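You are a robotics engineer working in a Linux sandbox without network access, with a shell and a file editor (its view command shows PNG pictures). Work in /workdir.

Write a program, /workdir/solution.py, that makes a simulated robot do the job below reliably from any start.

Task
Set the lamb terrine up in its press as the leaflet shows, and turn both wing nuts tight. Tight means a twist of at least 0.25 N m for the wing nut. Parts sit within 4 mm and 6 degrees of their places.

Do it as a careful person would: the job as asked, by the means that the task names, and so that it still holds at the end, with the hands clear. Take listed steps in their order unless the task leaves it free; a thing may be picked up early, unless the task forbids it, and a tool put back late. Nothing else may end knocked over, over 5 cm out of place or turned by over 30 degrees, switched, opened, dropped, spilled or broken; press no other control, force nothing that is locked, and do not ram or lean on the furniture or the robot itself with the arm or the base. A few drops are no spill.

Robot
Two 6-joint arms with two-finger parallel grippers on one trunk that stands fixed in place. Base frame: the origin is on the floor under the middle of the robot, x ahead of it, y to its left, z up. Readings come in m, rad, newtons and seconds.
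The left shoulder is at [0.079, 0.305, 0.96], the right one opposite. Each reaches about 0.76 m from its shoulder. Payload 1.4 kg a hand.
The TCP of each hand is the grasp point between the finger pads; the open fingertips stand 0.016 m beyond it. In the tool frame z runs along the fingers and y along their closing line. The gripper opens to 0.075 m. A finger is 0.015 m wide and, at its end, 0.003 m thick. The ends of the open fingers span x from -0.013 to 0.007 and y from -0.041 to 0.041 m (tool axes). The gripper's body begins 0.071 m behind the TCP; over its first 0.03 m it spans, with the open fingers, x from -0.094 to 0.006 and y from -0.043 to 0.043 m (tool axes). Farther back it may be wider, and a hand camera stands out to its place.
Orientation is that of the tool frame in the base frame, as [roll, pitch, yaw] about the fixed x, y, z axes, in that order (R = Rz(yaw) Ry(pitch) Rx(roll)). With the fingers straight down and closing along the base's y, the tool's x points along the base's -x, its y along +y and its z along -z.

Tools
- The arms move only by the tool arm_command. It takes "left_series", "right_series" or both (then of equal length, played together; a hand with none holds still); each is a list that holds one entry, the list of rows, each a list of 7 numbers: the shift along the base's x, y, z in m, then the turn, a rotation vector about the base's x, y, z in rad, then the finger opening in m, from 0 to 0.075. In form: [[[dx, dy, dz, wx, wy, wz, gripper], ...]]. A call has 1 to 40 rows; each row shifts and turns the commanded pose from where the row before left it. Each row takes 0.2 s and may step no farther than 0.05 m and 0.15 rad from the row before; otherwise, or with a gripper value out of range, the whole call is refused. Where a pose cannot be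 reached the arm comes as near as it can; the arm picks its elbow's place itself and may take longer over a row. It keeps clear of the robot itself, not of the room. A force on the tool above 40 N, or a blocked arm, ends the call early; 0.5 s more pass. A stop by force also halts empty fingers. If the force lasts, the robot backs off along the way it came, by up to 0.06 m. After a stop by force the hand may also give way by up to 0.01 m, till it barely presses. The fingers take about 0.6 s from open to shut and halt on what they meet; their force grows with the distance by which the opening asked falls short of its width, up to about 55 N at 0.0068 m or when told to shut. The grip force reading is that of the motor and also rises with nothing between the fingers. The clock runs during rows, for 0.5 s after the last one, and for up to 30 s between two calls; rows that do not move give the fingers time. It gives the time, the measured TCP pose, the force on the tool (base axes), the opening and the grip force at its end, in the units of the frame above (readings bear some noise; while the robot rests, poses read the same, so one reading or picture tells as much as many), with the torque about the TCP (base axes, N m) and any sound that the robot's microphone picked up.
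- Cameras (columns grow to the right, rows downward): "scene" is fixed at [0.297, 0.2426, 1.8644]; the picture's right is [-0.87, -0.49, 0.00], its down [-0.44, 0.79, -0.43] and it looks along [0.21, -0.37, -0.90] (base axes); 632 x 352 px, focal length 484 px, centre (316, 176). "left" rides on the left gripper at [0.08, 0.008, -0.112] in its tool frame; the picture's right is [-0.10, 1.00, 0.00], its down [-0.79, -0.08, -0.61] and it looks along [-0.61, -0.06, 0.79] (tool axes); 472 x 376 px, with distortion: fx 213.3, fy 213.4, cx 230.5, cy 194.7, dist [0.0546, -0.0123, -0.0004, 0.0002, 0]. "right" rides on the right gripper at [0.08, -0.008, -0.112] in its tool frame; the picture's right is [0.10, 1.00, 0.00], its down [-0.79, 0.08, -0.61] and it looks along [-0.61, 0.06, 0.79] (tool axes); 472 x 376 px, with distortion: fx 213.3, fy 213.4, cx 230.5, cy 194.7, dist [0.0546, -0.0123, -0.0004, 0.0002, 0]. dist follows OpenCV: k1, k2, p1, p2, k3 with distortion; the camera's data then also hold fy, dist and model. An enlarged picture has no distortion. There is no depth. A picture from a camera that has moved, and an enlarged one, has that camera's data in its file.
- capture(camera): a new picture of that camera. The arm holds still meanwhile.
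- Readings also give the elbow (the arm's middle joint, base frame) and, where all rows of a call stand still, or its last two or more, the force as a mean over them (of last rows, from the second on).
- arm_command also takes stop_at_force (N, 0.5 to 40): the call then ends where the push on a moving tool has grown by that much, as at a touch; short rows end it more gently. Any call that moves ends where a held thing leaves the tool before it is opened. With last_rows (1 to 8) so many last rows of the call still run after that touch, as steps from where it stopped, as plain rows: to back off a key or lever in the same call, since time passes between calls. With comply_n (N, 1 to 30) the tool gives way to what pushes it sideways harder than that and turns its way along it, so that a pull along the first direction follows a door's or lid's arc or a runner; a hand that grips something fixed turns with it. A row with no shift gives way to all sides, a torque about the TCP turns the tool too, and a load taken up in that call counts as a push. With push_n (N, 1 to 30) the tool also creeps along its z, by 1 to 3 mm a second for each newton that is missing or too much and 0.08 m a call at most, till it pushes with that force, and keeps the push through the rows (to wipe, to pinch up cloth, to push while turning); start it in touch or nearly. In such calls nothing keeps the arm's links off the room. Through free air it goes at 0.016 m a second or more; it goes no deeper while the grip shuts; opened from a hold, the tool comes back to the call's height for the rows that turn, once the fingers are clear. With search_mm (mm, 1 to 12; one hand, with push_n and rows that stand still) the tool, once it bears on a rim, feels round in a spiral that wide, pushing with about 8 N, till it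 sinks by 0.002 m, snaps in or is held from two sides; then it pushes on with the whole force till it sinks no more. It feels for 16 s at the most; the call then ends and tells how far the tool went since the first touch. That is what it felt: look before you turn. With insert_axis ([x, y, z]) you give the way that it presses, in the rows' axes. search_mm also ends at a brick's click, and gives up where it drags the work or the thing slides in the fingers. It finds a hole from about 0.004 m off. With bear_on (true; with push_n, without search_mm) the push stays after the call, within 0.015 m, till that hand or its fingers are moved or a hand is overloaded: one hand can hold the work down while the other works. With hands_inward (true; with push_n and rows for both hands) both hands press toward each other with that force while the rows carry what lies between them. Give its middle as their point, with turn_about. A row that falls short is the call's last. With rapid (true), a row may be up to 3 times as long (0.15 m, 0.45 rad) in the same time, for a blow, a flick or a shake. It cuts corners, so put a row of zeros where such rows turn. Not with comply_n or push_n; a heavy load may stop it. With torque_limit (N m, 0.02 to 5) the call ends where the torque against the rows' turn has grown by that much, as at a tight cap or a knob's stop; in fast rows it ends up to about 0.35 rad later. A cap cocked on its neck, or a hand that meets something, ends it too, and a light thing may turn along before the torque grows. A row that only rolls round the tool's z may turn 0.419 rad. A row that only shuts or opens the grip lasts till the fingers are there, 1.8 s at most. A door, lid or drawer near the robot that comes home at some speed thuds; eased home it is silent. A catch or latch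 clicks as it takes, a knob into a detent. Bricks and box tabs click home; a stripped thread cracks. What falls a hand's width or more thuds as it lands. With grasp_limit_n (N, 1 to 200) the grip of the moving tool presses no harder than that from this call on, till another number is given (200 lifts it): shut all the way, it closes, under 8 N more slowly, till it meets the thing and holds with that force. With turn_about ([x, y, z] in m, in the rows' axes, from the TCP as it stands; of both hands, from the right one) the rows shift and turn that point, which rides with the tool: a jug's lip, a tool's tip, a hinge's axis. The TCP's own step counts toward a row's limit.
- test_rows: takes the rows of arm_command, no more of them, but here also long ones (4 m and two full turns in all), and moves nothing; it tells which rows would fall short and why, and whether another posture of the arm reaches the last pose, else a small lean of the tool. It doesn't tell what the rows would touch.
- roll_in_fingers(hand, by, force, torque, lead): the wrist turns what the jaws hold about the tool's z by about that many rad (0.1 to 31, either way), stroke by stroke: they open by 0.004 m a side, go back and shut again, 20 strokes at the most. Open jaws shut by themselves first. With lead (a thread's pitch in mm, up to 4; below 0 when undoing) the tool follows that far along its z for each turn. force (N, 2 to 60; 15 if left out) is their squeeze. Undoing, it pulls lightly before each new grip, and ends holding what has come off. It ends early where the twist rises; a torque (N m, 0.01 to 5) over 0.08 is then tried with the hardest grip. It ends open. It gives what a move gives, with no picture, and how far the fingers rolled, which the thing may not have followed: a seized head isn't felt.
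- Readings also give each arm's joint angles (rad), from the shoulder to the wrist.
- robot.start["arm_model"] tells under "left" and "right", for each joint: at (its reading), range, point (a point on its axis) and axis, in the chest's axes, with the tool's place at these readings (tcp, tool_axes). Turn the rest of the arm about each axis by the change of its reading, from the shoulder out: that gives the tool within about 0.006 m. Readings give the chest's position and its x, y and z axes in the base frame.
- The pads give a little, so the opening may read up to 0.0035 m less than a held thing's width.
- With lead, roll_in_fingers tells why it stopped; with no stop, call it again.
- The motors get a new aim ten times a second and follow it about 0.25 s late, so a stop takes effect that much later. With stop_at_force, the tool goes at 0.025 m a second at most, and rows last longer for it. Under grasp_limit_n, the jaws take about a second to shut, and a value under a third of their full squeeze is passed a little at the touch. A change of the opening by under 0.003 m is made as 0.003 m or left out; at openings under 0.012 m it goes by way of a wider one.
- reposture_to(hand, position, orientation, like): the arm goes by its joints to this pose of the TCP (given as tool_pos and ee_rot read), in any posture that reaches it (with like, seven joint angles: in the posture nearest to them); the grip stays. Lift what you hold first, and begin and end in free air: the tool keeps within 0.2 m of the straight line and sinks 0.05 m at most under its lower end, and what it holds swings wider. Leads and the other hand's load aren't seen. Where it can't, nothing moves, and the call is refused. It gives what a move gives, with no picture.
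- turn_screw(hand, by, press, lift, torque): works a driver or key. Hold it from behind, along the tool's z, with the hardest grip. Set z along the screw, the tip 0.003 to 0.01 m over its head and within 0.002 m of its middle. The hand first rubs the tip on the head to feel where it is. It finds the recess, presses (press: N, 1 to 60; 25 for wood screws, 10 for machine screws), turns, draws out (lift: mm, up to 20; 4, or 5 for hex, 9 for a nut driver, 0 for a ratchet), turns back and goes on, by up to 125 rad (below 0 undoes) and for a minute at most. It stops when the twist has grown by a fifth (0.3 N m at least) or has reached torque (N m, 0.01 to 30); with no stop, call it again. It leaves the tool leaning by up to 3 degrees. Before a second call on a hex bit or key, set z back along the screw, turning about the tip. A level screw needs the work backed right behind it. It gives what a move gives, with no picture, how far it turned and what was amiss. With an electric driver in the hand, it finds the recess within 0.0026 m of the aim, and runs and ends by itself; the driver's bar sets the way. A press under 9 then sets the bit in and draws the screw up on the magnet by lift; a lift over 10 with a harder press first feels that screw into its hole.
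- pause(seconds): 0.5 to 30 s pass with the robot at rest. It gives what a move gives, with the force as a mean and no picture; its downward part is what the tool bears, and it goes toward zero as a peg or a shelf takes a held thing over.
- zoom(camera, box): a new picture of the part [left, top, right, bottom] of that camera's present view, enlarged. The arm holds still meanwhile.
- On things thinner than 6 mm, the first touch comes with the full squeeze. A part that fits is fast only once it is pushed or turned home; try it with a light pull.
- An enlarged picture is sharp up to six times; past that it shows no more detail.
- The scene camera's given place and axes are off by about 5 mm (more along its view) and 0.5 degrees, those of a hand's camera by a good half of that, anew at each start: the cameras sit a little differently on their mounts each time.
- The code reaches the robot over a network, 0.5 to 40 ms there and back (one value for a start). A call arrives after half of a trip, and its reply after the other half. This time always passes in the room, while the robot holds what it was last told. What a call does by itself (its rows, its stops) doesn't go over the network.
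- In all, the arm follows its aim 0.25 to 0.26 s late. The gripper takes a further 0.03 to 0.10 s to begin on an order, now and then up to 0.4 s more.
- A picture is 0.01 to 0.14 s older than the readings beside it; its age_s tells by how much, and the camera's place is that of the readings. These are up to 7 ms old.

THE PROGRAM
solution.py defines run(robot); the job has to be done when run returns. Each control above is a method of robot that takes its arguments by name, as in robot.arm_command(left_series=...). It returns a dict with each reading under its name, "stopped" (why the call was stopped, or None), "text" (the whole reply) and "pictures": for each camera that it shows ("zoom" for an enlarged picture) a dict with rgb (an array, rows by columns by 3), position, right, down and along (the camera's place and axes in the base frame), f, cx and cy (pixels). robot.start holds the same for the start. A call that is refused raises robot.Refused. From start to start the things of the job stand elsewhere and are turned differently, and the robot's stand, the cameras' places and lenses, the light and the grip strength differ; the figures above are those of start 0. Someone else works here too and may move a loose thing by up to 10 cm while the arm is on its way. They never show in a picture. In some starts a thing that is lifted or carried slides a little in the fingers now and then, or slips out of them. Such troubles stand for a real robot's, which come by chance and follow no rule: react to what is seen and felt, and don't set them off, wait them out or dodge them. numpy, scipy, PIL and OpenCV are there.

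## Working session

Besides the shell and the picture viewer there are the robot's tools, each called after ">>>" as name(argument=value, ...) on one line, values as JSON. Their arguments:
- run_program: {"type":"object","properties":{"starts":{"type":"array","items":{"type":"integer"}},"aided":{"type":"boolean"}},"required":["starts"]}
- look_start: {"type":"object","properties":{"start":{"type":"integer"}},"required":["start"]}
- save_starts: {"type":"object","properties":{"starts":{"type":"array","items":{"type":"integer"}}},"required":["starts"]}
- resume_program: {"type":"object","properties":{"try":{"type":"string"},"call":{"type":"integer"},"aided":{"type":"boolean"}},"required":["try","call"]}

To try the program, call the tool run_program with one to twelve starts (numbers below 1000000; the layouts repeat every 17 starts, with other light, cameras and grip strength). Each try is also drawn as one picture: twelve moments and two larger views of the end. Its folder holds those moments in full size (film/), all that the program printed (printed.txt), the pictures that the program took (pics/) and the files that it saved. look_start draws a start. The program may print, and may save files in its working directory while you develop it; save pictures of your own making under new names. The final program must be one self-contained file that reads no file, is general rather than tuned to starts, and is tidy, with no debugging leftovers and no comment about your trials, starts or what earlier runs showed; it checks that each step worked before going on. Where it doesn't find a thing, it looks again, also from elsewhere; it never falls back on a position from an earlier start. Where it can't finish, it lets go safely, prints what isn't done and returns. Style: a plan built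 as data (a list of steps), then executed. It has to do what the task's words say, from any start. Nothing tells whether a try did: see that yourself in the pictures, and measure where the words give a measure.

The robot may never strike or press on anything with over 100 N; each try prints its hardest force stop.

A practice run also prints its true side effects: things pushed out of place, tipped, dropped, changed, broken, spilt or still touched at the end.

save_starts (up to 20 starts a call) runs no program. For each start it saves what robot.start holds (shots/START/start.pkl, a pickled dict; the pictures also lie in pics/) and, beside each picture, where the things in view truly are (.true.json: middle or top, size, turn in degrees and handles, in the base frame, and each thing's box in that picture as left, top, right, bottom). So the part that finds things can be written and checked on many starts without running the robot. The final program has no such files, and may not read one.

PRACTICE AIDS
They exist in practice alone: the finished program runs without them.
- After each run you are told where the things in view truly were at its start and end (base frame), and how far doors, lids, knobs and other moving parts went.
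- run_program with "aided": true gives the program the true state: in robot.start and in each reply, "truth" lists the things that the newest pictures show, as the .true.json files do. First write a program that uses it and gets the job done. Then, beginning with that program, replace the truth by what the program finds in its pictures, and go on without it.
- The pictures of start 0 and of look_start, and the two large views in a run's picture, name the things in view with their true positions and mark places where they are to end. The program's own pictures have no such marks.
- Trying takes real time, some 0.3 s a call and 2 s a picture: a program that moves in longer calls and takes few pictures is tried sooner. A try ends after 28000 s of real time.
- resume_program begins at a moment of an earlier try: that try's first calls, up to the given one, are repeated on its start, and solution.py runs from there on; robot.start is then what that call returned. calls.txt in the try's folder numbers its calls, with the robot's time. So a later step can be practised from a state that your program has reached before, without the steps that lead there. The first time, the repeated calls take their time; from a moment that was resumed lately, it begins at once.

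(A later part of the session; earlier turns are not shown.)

View /tmp/v.png

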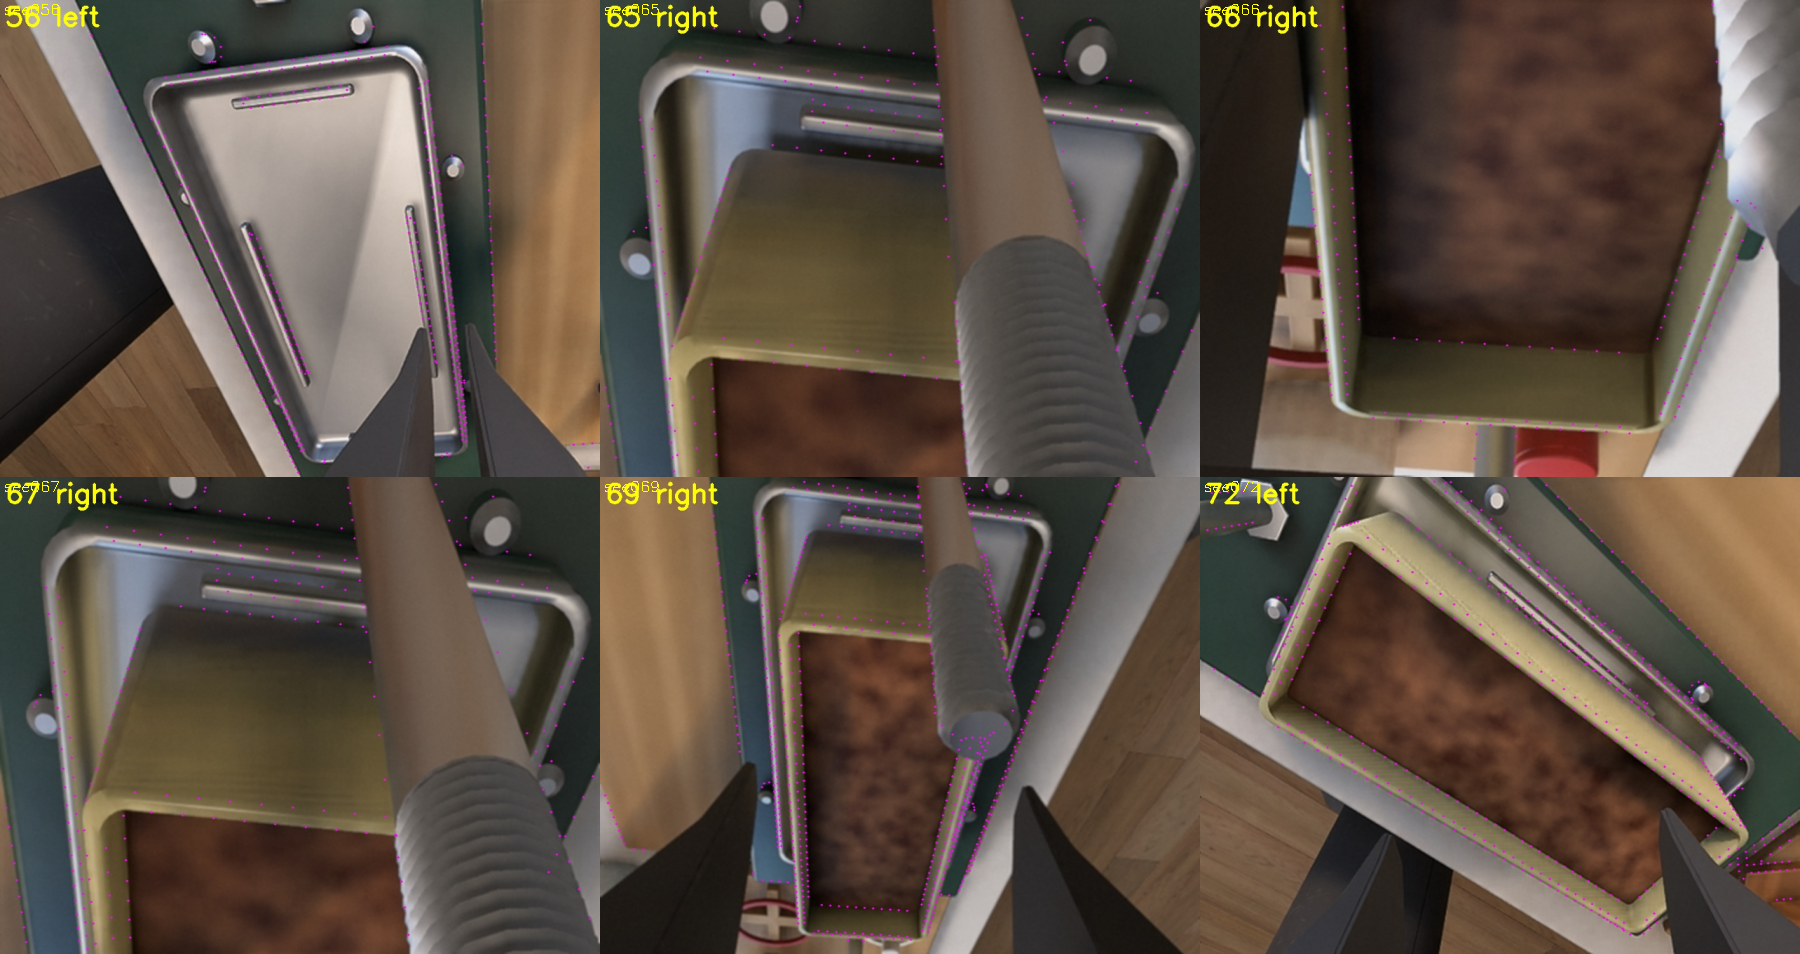

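```bash
cd /workdir; ls dev; ls runs; wc -l dev/[a-m]_*.py
```

```text
a_geom.py
b_shape.py
build.py
c_parts.py
cal1.py
cal2.py
cal3.py
cal4.py
cal5.py
cal6.py
cal7.py
d_view.py
dbg.py
dims.py
e1.py
e2.py
e3.py
e4.py
e5.py
e6.py
e_arm.py
f_belief.py
g_find.py
h_bench.py
i_plan.py
j_skills.py
k_nuts.py
kin.py
l_main.py
lg.sh
lib.py
m1.py
m2.py
m3.py
m4.py
mont.py
ov0.py
r1.py
r2.py
r3.py
r4.py
r5.py
sub.py
t1.py
t2.py
t3.py
t4.py
t5.py
t6.py
x0.py
x1.py
001_start0
003_start5
004_start12
005_start5
006_start10
006_start7
007_start1
007_start7
008_start17
008_start18
008_start19
008_start20
008_start21
008_start22
008_start23
008_start24
008_start25
008_start26
008_start27
008_start28
009_start29
009_start30
009_start31
009_start32
009_start33
010_start1
010_start12
010_start3
010_start7
011_start0
012_start0
013_start0
014_start12
015_start0
015_start1
015_start12
015_start3
015_start7
016_start1
016_start12
017_start12
018_start1
018_start12
018_start3
018_start7
   119 dev/a_geom.py
   160 dev/b_shape.py
   239 dev/c_parts.py
   242 dev/d_view.py
   218 dev/e_arm.py
   201 dev/f_belief.py
   103 dev/g_find.py
   308 dev/h_bench.py
   326 dev/i_plan.py
   393 dev/j_skills.py
    29 dev/k_nuts.py
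    49 dev/l_main.py
  2387 total
```

```bash
cd /workdir/dev; cat a_geom.py b_shape.py c_parts.py
```

```text
"""Sets a terrine up in its press and tightens the two wing nuts."""
import collections
import contextlib
import functools
import itertools

import cv2
import numpy as np
from scipy.linalg import block_diag
from scipy.spatial import ConvexHull
from scipy.spatial.transform import Rotation

# ---------------------------------------------------------------- poses

X_AXIS, Y_AXIS, UP = np.eye(3)
ORIGIN = np.zeros(3)
MM = 0.001
DEG = np.pi / 180


def unit(v):
    v = np.asarray(v, float)
    return v / (np.linalg.norm(v, axis=-1, keepdims=True) + 1e-12)


def skew(v):
    return np.array([[0.0, -v[2], v[1]], [v[2], 0.0, -v[0]], [-v[1], v[0], 0.0]])


def turn(vector):
    """The rotation matrix of a rotation vector."""
    return cv2.Rodrigues(np.asarray(vector, float))[0]


def turn_vector(matrix):
    return Rotation.from_matrix(matrix).as_rotvec()


def pose(position=(0, 0, 0), rotation=None):
    """A pose, or an array of poses, as 4 by 4 matrices."""
    rotation = np.eye(3) if rotation is None else rotation
    out = np.zeros(np.broadcast_shapes(np.shape(position)[:-1], np.shape(rotation)[:-2]) + (4, 4))
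    out[..., :3, :3], out[..., :3, 3], out[..., 3, 3] = rotation, position, 1
    return out


def flat_pose(x, y, z, yaw):
    return pose((x, y, z), turn(UP * yaw))


def inverse(a):
    back = np.swapaxes(a[..., :3, :3], -1, -2)
    return pose(-(back @ a[..., :3, 3:])[..., 0], back)


def apply(a, points):
    """Points of a pose's own frame in the outer frame; for an array of poses, all points for each pose."""
    offset = a[:3, 3] if a.ndim == 2 else a[..., None, :3, 3]
    return np.asarray(points) @ np.swapaxes(a[..., :3, :3], -1, -2) + offset


def nudged(a, step, about=None):
    """Pose a, turned by step[3:] about its origin or the given point, and shifted by step[:3]."""
    rotation, about = turn(step[3:]), a[:3, 3] if about is None else about
    return pose(about + rotation @ (a[:3, 3] - about) + step[:3], rotation @ a[:3, :3])


def turned(vector, about=ORIGIN):
    return nudged(np.eye(4), np.r_[ORIGIN, vector], np.asarray(about, float))


def shifted(a, offset):
    return pose(a[..., :3, 3] + offset, a[..., :3, :3])


def lifted(a, rise):
    return shifted(a, UP * rise)


def backed(tool, distance):
    return tool @ pose(-UP * distance)


def difference(a, b):
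    """The step that nudges pose b onto pose a."""
    return np.r_[a[:3, 3] - b[:3, 3], turn_vector(a[:3, :3] @ b[:3, :3].T)]


def yaw_of(a):
    return np.arctan2(a[1, 0], a[0, 0])


def tilt_of(a):
    return np.arccos(np.clip(a[2, 2], -1, 1))


def wrap(angle, period=2 * np.pi):
    return (angle + period / 2) % period - period / 2


def twist_about(point, axes=np.eye(3)):
    """Maps a step (shift, turn about the point), given in these axes, to a twist about the origin."""
    out = np.zeros((6, 6))
    out[:3, :3] = out[3:, 3:] = axes
    out[:3, 3:] = skew(point) @ axes
    return out


def align(a, b):
    """The smallest rotation that takes direction a to direction b."""
    axis = np.cross(a, b)
    return turn(unit(axis) * np.arctan2(np.linalg.norm(axis), np.dot(a, b)))


def spread_of(shift, angle):
    """Six standard deviations from those of a shift (mm) and of a turn (degrees), each one or three numbers."""
    return np.r_[np.broadcast_to(shift, 3) * MM, np.broadcast_to(angle, 3) * DEG]



# ---------------------------------------------------------------- shapes

CREASE, OUTLINE, INNER, LIMB = range(4)


class Shape:
    """A rigid thing in its own frame: sampled edges for the cameras, convex solids for cover and clearance."""

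    def __init__(self, spacing):
        self.spacing = spacing
        self.rows, self.solids = [], []

    def sample(self, point, tangent, face_a, face_b, radius, kind, weight):
        self.rows.append(np.r_[point, unit(tangent), unit(face_a), unit(face_b), radius, kind, weight])

    def line(self, a, b, face_a, face_b, radius=0.0, kind=CREASE, weight=1.0, spacing=None):
        """A straight edge between two faces; a and b lie on the axis of its rounding."""
        a, b = np.asarray(a, float), np.asarray(b, float)
        count = max(1, round(np.linalg.norm(b - a) / (spacing or self.spacing) + 0.013))
        for share in (np.arange(count) + 0.5) / count:
            self.sample(a + share * (b - a), b - a, face_a, face_b, radius, kind, weight)

    def ring(self, centre, radius, facing, side=1, fillet=0.0, kind=CREASE, weight=1.0, count=24):
        """A circular edge between a face that looks up or down and a wall that looks out or in."""
        for angle in np.arange(count) * 2 * np.pi / count:
            out = np.array([np.cos(angle), np.sin(angle), 0.0])
            point = centre + out * (radius - side * fillet) - UP * facing * fillet
            wall = out * side if side else UP * facing
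            self.sample(point, np.cross(UP, out), UP * facing, wall, fillet, kind, weight)

    def frame(self, centre, length, width, corner, facing, side=1, fillet=0.0, kind=CREASE, weight=1.0):
        """The same for a rectangle with rounded corners."""
        half = np.array([length / 2, width / 2, 0.0])
        centre = np.asarray(centre, float) - UP * facing * fillet
        for out in (X_AXIS, Y_AXIS, -X_AXIS, -Y_AXIS):
            along = np.cross(UP, out)
            middle = centre + out * (abs(out @ half) - side * fillet)
            reach = along * (abs(along @ half) - corner)
            wall = out * side if side else UP * facing
            self.line(middle - reach, middle + reach, UP * facing, wall, fillet, kind, weight)

    def rod(self, centre, radius, low, high, weight=1.0, spacing=None):
        """The two sides of an upright cylinder."""
        for sign in (1, -1):
            self.line(centre + UP * low, centre + UP * high, UP, UP, sign * radius, LIMB, weight, spacing)

    def box(self, centre, length, width, low, high, corner=0.0, fillet=0.0, foot=1.0, solid=True):
        centre = np.asarray(centre, float)
        self.frame(centre + UP * high, length, width, corner, 1, 1, fillet)
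        if foot:
            self.frame(centre + UP * low, length, width, corner, -1, 1, fillet, weight=foot)
        for sx in (1, -1):
            for sy in (1, -1):
                axis = centre + [sx * (length / 2 - corner), sy * (width / 2 - corner), 0]
                self.line(axis + UP * (low + fillet), axis + UP * (high - fillet), X_AXIS * sx, Y_AXIS * sy,
                          corner, OUTLINE)
        if solid:
            self.block(centre, length, width, low, high)

    def block(self, centre, length, width, low, high):
        self.solid([np.add(centre, [x * length / 2, y * width / 2, z])
                    for x in (1, -1) for y in (1, -1) for z in (low, high)])

    def drum(self, centre, radius, low, high):
        self.solid([np.add(centre, [radius * np.cos(a), radius * np.sin(a), z])
                    for a in np.arange(10) * np.pi / 5 for z in (low, high)])

    def walls(self, length, width, thickness, low, high):
        for sign in (1, -1):
            self.block([0, sign * (width - thickness) / 2, 0], length, thickness, low, high)
            self.block([sign * (length - thickness) / 2, 0, 0], thickness, width, low, high)

    def solid(self, corners):
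        corners = np.array(corners, float)
        self.solids.append((corners, np.unique(ConvexHull(corners).equations.round(7), axis=0)))

    def finish(self, grain=0.008):
        rows = np.array(self.rows).reshape(-1, 15)
        self.point, self.tangent, self.face_a, self.face_b = (rows[:, k:k + 3] for k in (0, 3, 6, 9))
        self.radius, self.kind, self.weight = rows[:, 12:].T
        self.corners = np.vstack([corners for corners, _ in self.solids])
        self.low, self.high = self.corners.min(0), self.corners.max(0)
        self.middle = (self.low + self.high) / 2
        self.size = np.linalg.norm(self.high - self.low)
        skin = [self.corners]
        for corners, _ in self.solids:
            faces = ConvexHull(corners).simplices
            for a, b in corners[np.unique(np.sort(np.r_[faces[:, :2], faces[:, 1:], faces[:, ::2]]), axis=0)]:
                skin.append(np.linspace(a, b, int(np.linalg.norm(b - a) / grain) + 2))
        skin = np.vstack(skin)
        first = np.unique(np.floor(skin / grain), axis=0, return_index=True)[1]
        self.skin = skin[np.union1d(first, np.arange(len(self.corners)))]
        self.hull = self.corners[ConvexHull(self.corners).vertices]
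        return self

    def edges(self, eye):
        """Indices and places of the edge samples that face an eye, and which of them are outlines."""
        ray = eye - self.point
        across = unit(np.cross(self.tangent, ray))
        bisector = unit(self.face_a + self.face_b)
        outward = across * np.sign(np.sum(across * bisector, 1) + 1e-9)[:, None]
        a, b = (np.sum(face * ray, 1) > 0 for face in (self.face_a, self.face_b))
        outline = (a != b) | (self.kind == LIMB)
        offset = np.where((self.kind == LIMB)[:, None], across, np.where(outline[:, None], outward, bisector))
        shown = np.select([self.kind == CREASE, self.kind == OUTLINE, self.kind == INNER], [a | b, a != b, a & b], True)
        shown &= np.abs(np.sum(unit(ray) * self.tangent, 1)) < 0.97
        index = np.flatnonzero(shown)
        return index, (self.point + offset * self.radius[:, None])[index], outline[index]

    def covers(self, points, eye, grow):
        """Which of the points this shape hides from the eye."""
        hidden = np.zeros(len(points), bool)
        ray = eye - points
        for _, planes in self.solids:
            start = points @ planes[:, :3].T + planes[:, 3] - np.reshape(grow, (-1, 1))
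            slope = ray @ planes[:, :3].T
            crossing = -start / np.where(np.abs(slope) < 1e-12, 1e-12, slope)
            enter = np.where(slope < 0, crossing, 0).max(1)
            leave = np.where(slope >= 0, crossing, 1).min(1)
            hidden |= np.maximum(enter, 0) < np.minimum(leave, 1)
        return hidden

    def distance(self, points, within):
        """A lower bound of each point's distance from the shape, up to a limit; below zero inside it."""
        out = np.full(points.shape[:-1], within)
        near = ((points > self.low - within) & (points < self.high + within)).all(-1)
        if near.any():
            points = points[near]
            out[near] = np.min([(points @ planes[:, :3].T + planes[:, 3]).max(-1) for _, planes in self.solids], axis=0)
        return np.minimum(out, within)

    def top(self, place, points):
        """The height of the placed shape's top over each of the points; zero beside it."""
        out = np.zeros(len(points))
        for corners, planes in self.solids:
            corners = apply(place, corners)
            near = np.flatnonzero(((points[:, :2] > corners.min(0)[:2]) & (points[:, :2] < corners.max(0)[:2])).all(1))
            normals = planes[:, :3] @ place[:3, :3].T
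            slope = np.where(np.abs(normals[:, 2]) < 1e-9, 1e-9, normals[:, 2])
            crossing = -((points[near] * [1, 1, 0] - place[:3, 3]) @ normals.T + planes[:, 3]) / slope
            upper, lower = crossing[:, slope > 0].min(1), crossing[:, slope < 0].max(1)
            out[near] = np.maximum(out[near], np.where(upper > lower, upper, 0))
        return out


def clearance(shape, places, others, within=0.02):
    """For each place of a shape, its distance from the nearest of the other placed shapes, up to a limit."""
    out = np.full(len(places), within)
    for other, other_place in others:
        relative = inverse(other_place) @ places
        hull = apply(relative, shape.hull)
        near = np.flatnonzero(((hull.max(1) > other.low - within) & (hull.min(1) < other.high + within)).all(1))
        if len(near):
            gap = other.distance(apply(relative[near], shape.skin), within).min(1)
            gap = np.minimum(gap, shape.distance(apply(inverse(relative[near]), other.skin), within).min(1))
            out[near] = np.minimum(out[near], gap)
    return out


# ---------------------------------------------------------------- the things

TABLE = 0.73
BOARD = 0.01
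POST, POST_TOP = 0.11, 0.172
FEET = np.array([(x, y, 0) for y in (0.047, -0.047) for x in (0.112, -0.112)])
FINGERTIP = 0.016
WIDE_OPEN, EMPTY = 0.075, 0.0004

# Colours in (log red/green, log blue/green): the middle, the width, and how far a window's glare may shift them.
GLARE = np.float32([-0.55, 0.83])
GREEN = (-0.22, -0.02), (0.14, 0.18), 0.26
BLUE = (-0.42, 0.55), (0.4, 0.35), 0.01
BRASS = (0.22, -0.75), (0.17, 0.22), 0.42
PINE = (0.22, -0.28), (0.1, 0.14), 0.2
WALNUT = (0.3, -0.24), (0.11, 0.15), 0.33
MEAT = (0.36, -0.17), (0.12, 0.13), 0.18
STEEL = (-0.03, 0.05), (0.18, 0.18), 0.22


def add_fittings(shape):
    """The pegs and rails on the parts board."""
    for y in (0.025, 0.085):
        shape.drum(Y_AXIS * y, 0.003, BOARD, BOARD + 0.016)
        shape.block(Y_AXIS * (y - 0.12), 0.036, 0.008, BOARD, BOARD + 0.008)
    return shape


def board_shape(depth, fitted):
    shape = Shape(0.006)
    shape.box(ORIGIN, depth, 0.27, 0, BOARD, 0.002, 0.001, foot=0.5)
    return (add_fittings(shape) if fitted else shape).finish(0.012)


def blocks_shape(*spans):
    """Plain blocks, each given by its lowest and highest corner."""
    shape = Shape(1)
    for low, high in spans:
        shape.solid(list(itertools.product(*zip(low, high))))
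    return shape.finish(0.03)


def base_shape():
    shape = Shape(0.005)
    shape.box(ORIGIN, 0.26, 0.125, 0.003, 0.025, 0.003, 0.0018, foot=0.4)
    for foot in FEET:
        shape.block(foot, 0.008, 0.008, 0, 0.003)
    for sign in (1, -1):
        foot = X_AXIS * sign * POST
        shape.rod(foot, 0.004, 0.034, POST_TOP - 0.031)
        shape.rod(foot, 0.0038, POST_TOP - 0.029, POST_TOP - 0.001, spacing=0.002)
        shape.ring(foot + UP * POST_TOP, 0.0039, 1, fillet=0.0012, kind=OUTLINE, count=16)
        shape.drum(foot, 0.004, 0.025, POST_TOP)
        shape.drum(foot, 0.0075, 0.025, 0.0305)
        for x, y in ((0.05, 0.0495), (0.05, -0.0495), (0.0925, 0.025), (0.0925, -0.025)):
            stud = np.array([sign * x, y, 0.0])
            shape.rod(stud, 0.0035, 0.025, 0.029, spacing=0.002)
            shape.ring(stud + UP * 0.025, 0.0035, -1, kind=OUTLINE, weight=0.6, count=8)
            shape.block(stud, 0.006, 0.006, 0.025, 0.031)
    return shape.finish()


def pan_shape():
    shape = Shape(0.004)
    shape.frame(UP * 0.016, 0.175, 0.089, 0.008, 1, 1, 0.0005)
    shape.frame(UP * 0.016, 0.171, 0.085, 0.007, 1, -1, 0.0005)
    shape.frame(ORIGIN, 0.175, 0.089, 0.008, -1, 1, 0.002, weight=0.5)
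    shape.walls(0.175, 0.089, 0.002, 0, 0.016)
    shape.block(ORIGIN, 0.175, 0.089, 0, 0.002)
    for sign in (1, -1):
        shape.box(Y_AXIS * sign * 0.032, 0.07, 0.003, 0.002, 0.005, 0, 0.0005, foot=0)
        shape.box(X_AXIS * sign * 0.078, 0.003, 0.036, 0.002, 0.005, 0, 0.0005, foot=0)
    return shape.finish()


def mould_shape():
    shape = Shape(0.004)
    shape.box(ORIGIN, 0.15, 0.058, 0, 0.06, 0.005, 0.001, foot=0.5, solid=False)
    shape.frame(UP * 0.06, 0.144, 0.052, 0.004, 1, -1, 0.0005)
    shape.frame(UP * 0.046, 0.144, 0.052, 0.004, 1, -1, 0, INNER, 0.7)
    shape.walls(0.15, 0.058, 0.003, 0, 0.06)
    shape.block(ORIGIN, 0.15, 0.058, 0, 0.046)
    return shape.finish()


def plate_shape():
    shape = Shape(0.004)
    shape.box(ORIGIN, 0.142, 0.05, 0, 0.008, 0.002, 0.001, foot=0.7)
    shape.box(ORIGIN, 0.1, 0.023, 0.008, 0.036, 0.002, 0.001, foot=0)
    shape.frame(UP * 0.008, 0.1, 0.023, 0.002, 1, 1, 0, INNER, 0.7)
    return shape.finish()


def beam_shape():
    shape = Shape(0.004)
    shape.box(ORIGIN, 0.25, 0.03, 0, 0.016)
    for sign in (1, -1):
        shape.ring(np.array([sign * POST, 0, 0.016]), 0.0045, 1, 0, count=20)
        shape.ring(np.array([sign * POST, 0, 0]), 0.0045, -1, 0, count=20)
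    return shape.finish()


def add_tube(shape, radius, bore, height, fillet):
    for z, facing in ((height, 1), (0.0, -1)):
        shape.ring(UP * z, radius, facing, 1, fillet, count=32)
        shape.ring(UP * z, bore, facing, 0, count=20)
    shape.rod(ORIGIN, radius, fillet, height - fillet)
    shape.drum(ORIGIN, radius, 0, height)


def tube_shape(*sizes):
    shape = Shape(0.0015)
    add_tube(shape, *sizes)
    return shape.finish(0.004)


def nut_shape():
    shape = Shape(0.0018)
    add_tube(shape, 0.008, 0.0042, 0.0105, 0.0004)
    wing = np.array([(5.3, 2.0), (8.3, 2.5), (14, 3.9), (20.6, 10.4), (21.5, 13), (20.7, 17.4), (19.3, 19.1),
                     (17.2, 19.8), (10.3, 17.6), (5.3, 10.6)]) * MM
    for sign in (1, -1):
        rim = np.c_[sign * wing[:, 0], np.zeros(len(wing)), wing[:, 1]]
        for side in (Y_AXIS, -Y_AXIS):
            for a, b in zip(rim[1:], rim[2:]):
                shape.line(a + side * 0.0018, b + side * 0.0018, side, np.cross(Y_AXIS, b - a) * sign)
        for k in (4, 6):
            faces = (np.cross(Y_AXIS, rim[j + 1] - rim[j]) * sign for j in (k - 1, k))
            shape.line(rim[k] - Y_AXIS * 0.0018, rim[k] + Y_AXIS * 0.0018, *faces, kind=OUTLINE)
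        shape.solid(np.r_[rim + Y_AXIS * 0.0018, rim - Y_AXIS * 0.0018])
    return shape.finish(0.004)


def add_fingers(shape, half):
    # Along the finger: its z, the x of its trailing edge and its thickness.
    sections = np.array([(16, -6.1, 2.9), (-11.4, -30.9, 7.6), (-48, -69, 22.5), (-72, -94, 22.5)]) * MM
    outline = np.array([(5.3, 15.4, -30.5), (5.15, 7.63, -11.4), (4.95, 2.86, 16), (4.95, 0.1, 16), (-6.1, 0.05, 16),
                        (-25.1, 0.15, -5)]) * MM + Y_AXIS * half
    for sign in (1, -1):
        for pair in (sections[:2], sections[1:]):
            shape.solid([(x, sign * (half + y), z) for z, back, thick in pair for x in (back, 0.0051) for y in (0, thick)])
        for a, b, spacing in zip(outline, outline[1:], (1.5, 1, 0.25, 1, 1.5)):
            shape.line(a * [1, sign, 1], b * [1, sign, 1], X_AXIS, X_AXIS, spacing=spacing * MM)


@functools.lru_cache(maxsize=None)
def gripper_shape(gap_mm=None, outer=True):
    """The hand in its tool frame: with fingers if a gap is given, and if outer with its camera, wrist and a margin."""
    shape, margin = Shape(0.001), 0.003 * outer
    if gap_mm is not None:
        add_fingers(shape, gap_mm * MM / 2)
    shape.block(X_AXIS * -0.044, 0.1 + 2 * margin, 0.086 + 2 * margin, -0.101, -0.071 + margin)
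    shape.drum(X_AXIS * -0.044, 0.034 + margin, -0.17, -0.101)
    if outer:
        shape.block(X_AXIS * -0.044, 0.1, 0.09, -0.26, -0.17)
        shape.block(X_AXIS * 0.04, 0.07, 0.03, -0.14, -0.118)
        shape.solid([(x * MM, y, z * MM) for x, z in ((95, -98), (64, -122), (111, -119), (80, -143))
                     for y in (0.026, -0.026)])
    return shape.finish(0.012)


class Grasp:
    """A way to hold a thing: the tool's pose in the thing's frame, with the point that the pads meet at."""

    def __init__(self, tool, point, width, opening, cost):
        self.tool, self.point, self.width, self.opening, self.cost = tool, np.array(point, float), width, opening, cost
        self.pinch = apply(inverse(tool), self.point)


def pinches(points, width, opening, leans, depths, closing=Y_AXIS, cost=0.0, lean_cost=0.3, above=UP):
    """Grasps from above at these points, leaning about the closing line, with the tips so deep past the point."""
    grasps = []
    for point, lean, depth, sign in itertools.product(points, leans, depths, (1, -1)):
        along = turn(closing * lean * DEG) @ -above
        rotation = np.c_[np.cross(sign * closing, along), sign * closing, along]
        tool = pose(np.array(point) + along * (depth - FINGERTIP), rotation) @ pose(X_AXIS * (0.0005 + 0.2 * depth))
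        price = cost + lean_cost * (lean / 45) ** 2 + 8 * abs(point[0]) + 250 * (max(depths) - depth)
        grasps.append(Grasp(tool, point, width, opening, price))
    return grasps


class Kind:
    """What all things of one sort share: shape, colour, symmetry, ways to lie and to be held, and load on a hand."""

    def __init__(self, shape, colour, paint, spins=2, flips=False, rolls=(0,), grasps=(), load=0.02, skews=(), rocks=()):
        self.shape, self.colour, self.grasps, self.load = shape, colour, list(grasps), load
        # By how many degrees the closing line may be askew, and by how many a thing that is set down rights itself.
        self.skews, self.rocks = skews, rocks
        self.paint = np.array(list(itertools.product(*paint))) * MM
        self.round, self.small = spins > 2, shape.size < 0.06
        self.rests = [turned(X_AXIS * roll * DEG) for roll in rolls]
        overturns = [np.eye(4), turned(X_AXIS * np.pi, shape.middle)][:1 + flips]
        self.symmetries = np.array([over @ turned(UP * 2 * np.pi * k / spins) for over in overturns for k in range(spins)])

    def support(self, contour, place):
        """How well a view bears out a thing of this kind at a place in the camera's frame (0 to 1)."""
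        if not self.small:
            return contour.support()
        paint = contour.view.project(apply(place, self.paint))
        return contour.support() * min(1.0, 0.3 + 1.2 * contour.view.likeness(paint, self.colour).mean())


def make_kinds():
    def row(half, count):
        return np.linspace(-half, half, count)

    def along(offsets, z):
        return [(x * MM, 0, z * MM) for x in offsets]

    leans = range(-40, 41, 10)
    base = base_shape()
    posts = [grasp for heading in range(-60, 61, 10) for grasp in pinches(
        [(POST, 0, 0.125), (POST, 0, 0.105)], 0.008, 0.045, range(-85, 86, 5), [0.016], turn(UP * heading * DEG)[0],
        lean_cost=0)]
    room = clearance(gripper_shape(45), np.array([grasp.tool for grasp in posts]), [(base, np.eye(4))])
    posts = list(itertools.compress(posts, room > 0.012))
    tips = pinches(along([0], 14), 0.043, 0.057, range(-130, 131, 10), [0.004, 0.0025], X_AXIS, lean_cost=0.05)
    hub = [grasp for side in (Y_AXIS, -Y_AXIS) for grasp in pinches(
        [side * 0.005 + UP * 0.0053], 0.0105, 0.021, range(-30, 31, 10), [0.004, 0.002], UP, 0.3, above=side)]
    return {
        "mould board": Kind(board_shape(0.22, False), PINE, (row(104, 6), row(129, 6), [10])),
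        "parts board": Kind(board_shape(0.2, True), PINE, (row(94, 6), row(129, 6), [10]), spins=1),
        "base": Kind(base, GREEN, (row(120, 6), row(55, 4), [25]), load=1.075, grasps=posts),
        "pan": Kind(pan_shape(), STEEL, (row(70, 5), row(24, 3), [2]), load=0.2, skews=(5, 10, 15), grasps=pinches(
            [(x, 0.0435, 0.011) for x in (0, 0.012, -0.012)], 0.002, 0.013, leans, [0.005])),
        "mould": Kind(mould_shape(), MEAT, (row(60, 6), row(14, 3), [46]), load=0.5, skews=(5, 10), grasps=pinches(
            along([0, 6, 12, 24], 50), 0.058, WIDE_OPEN, leans, [0.012])),
        "plate": Kind(plate_shape(), WALNUT, (row(44, 6), row(7, 3), [36]), load=0.1, skews=(6, 12), grasps=pinches(
            along([0, 6, 15, 30], 29), 0.023, 0.038, leans, [0.01])),
        "beam": Kind(beam_shape(), WALNUT, (row(95, 8), row(10, 3), [16]), flips=True, rolls=(0, 30), load=0.1,
                     skews=(5, 10, 15), grasps=pinches(along([0, 30, 55], 9), 0.03, 0.045, leans, [0.006, 0.004])),
        "spring": Kind(tube_shape(0.0088, 0.0055, 0.03, 0.0005), BLUE, (row(5, 2), row(5, 2), [5, 15, 25]), 24, True,
                       (0, 90, 65), pinches(along([0], 20), 0.018, 0.03, range(0, 91, 10), [0.006, 0.004]), rocks=(5, 10)),
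        "washer": Kind(tube_shape(0.012, 0.0043, 0.003, 0.0002), STEEL, (row(6, 2), row(6, 2), [3]), 24, True,
                       grasps=pinches(along([0], 1.5), 0.024, 0.036, range(0, 51, 10), [0.004, 0.0008, -0.0003])),
        "nut": Kind(nut_shape(), BRASS, ([-16, -13, -10, 10, 13, 16], [0], [9, 13]), rolls=(0, 90), grasps=tips + hub,
                    skews=(5,), rocks=(8, 16)),
    }
```

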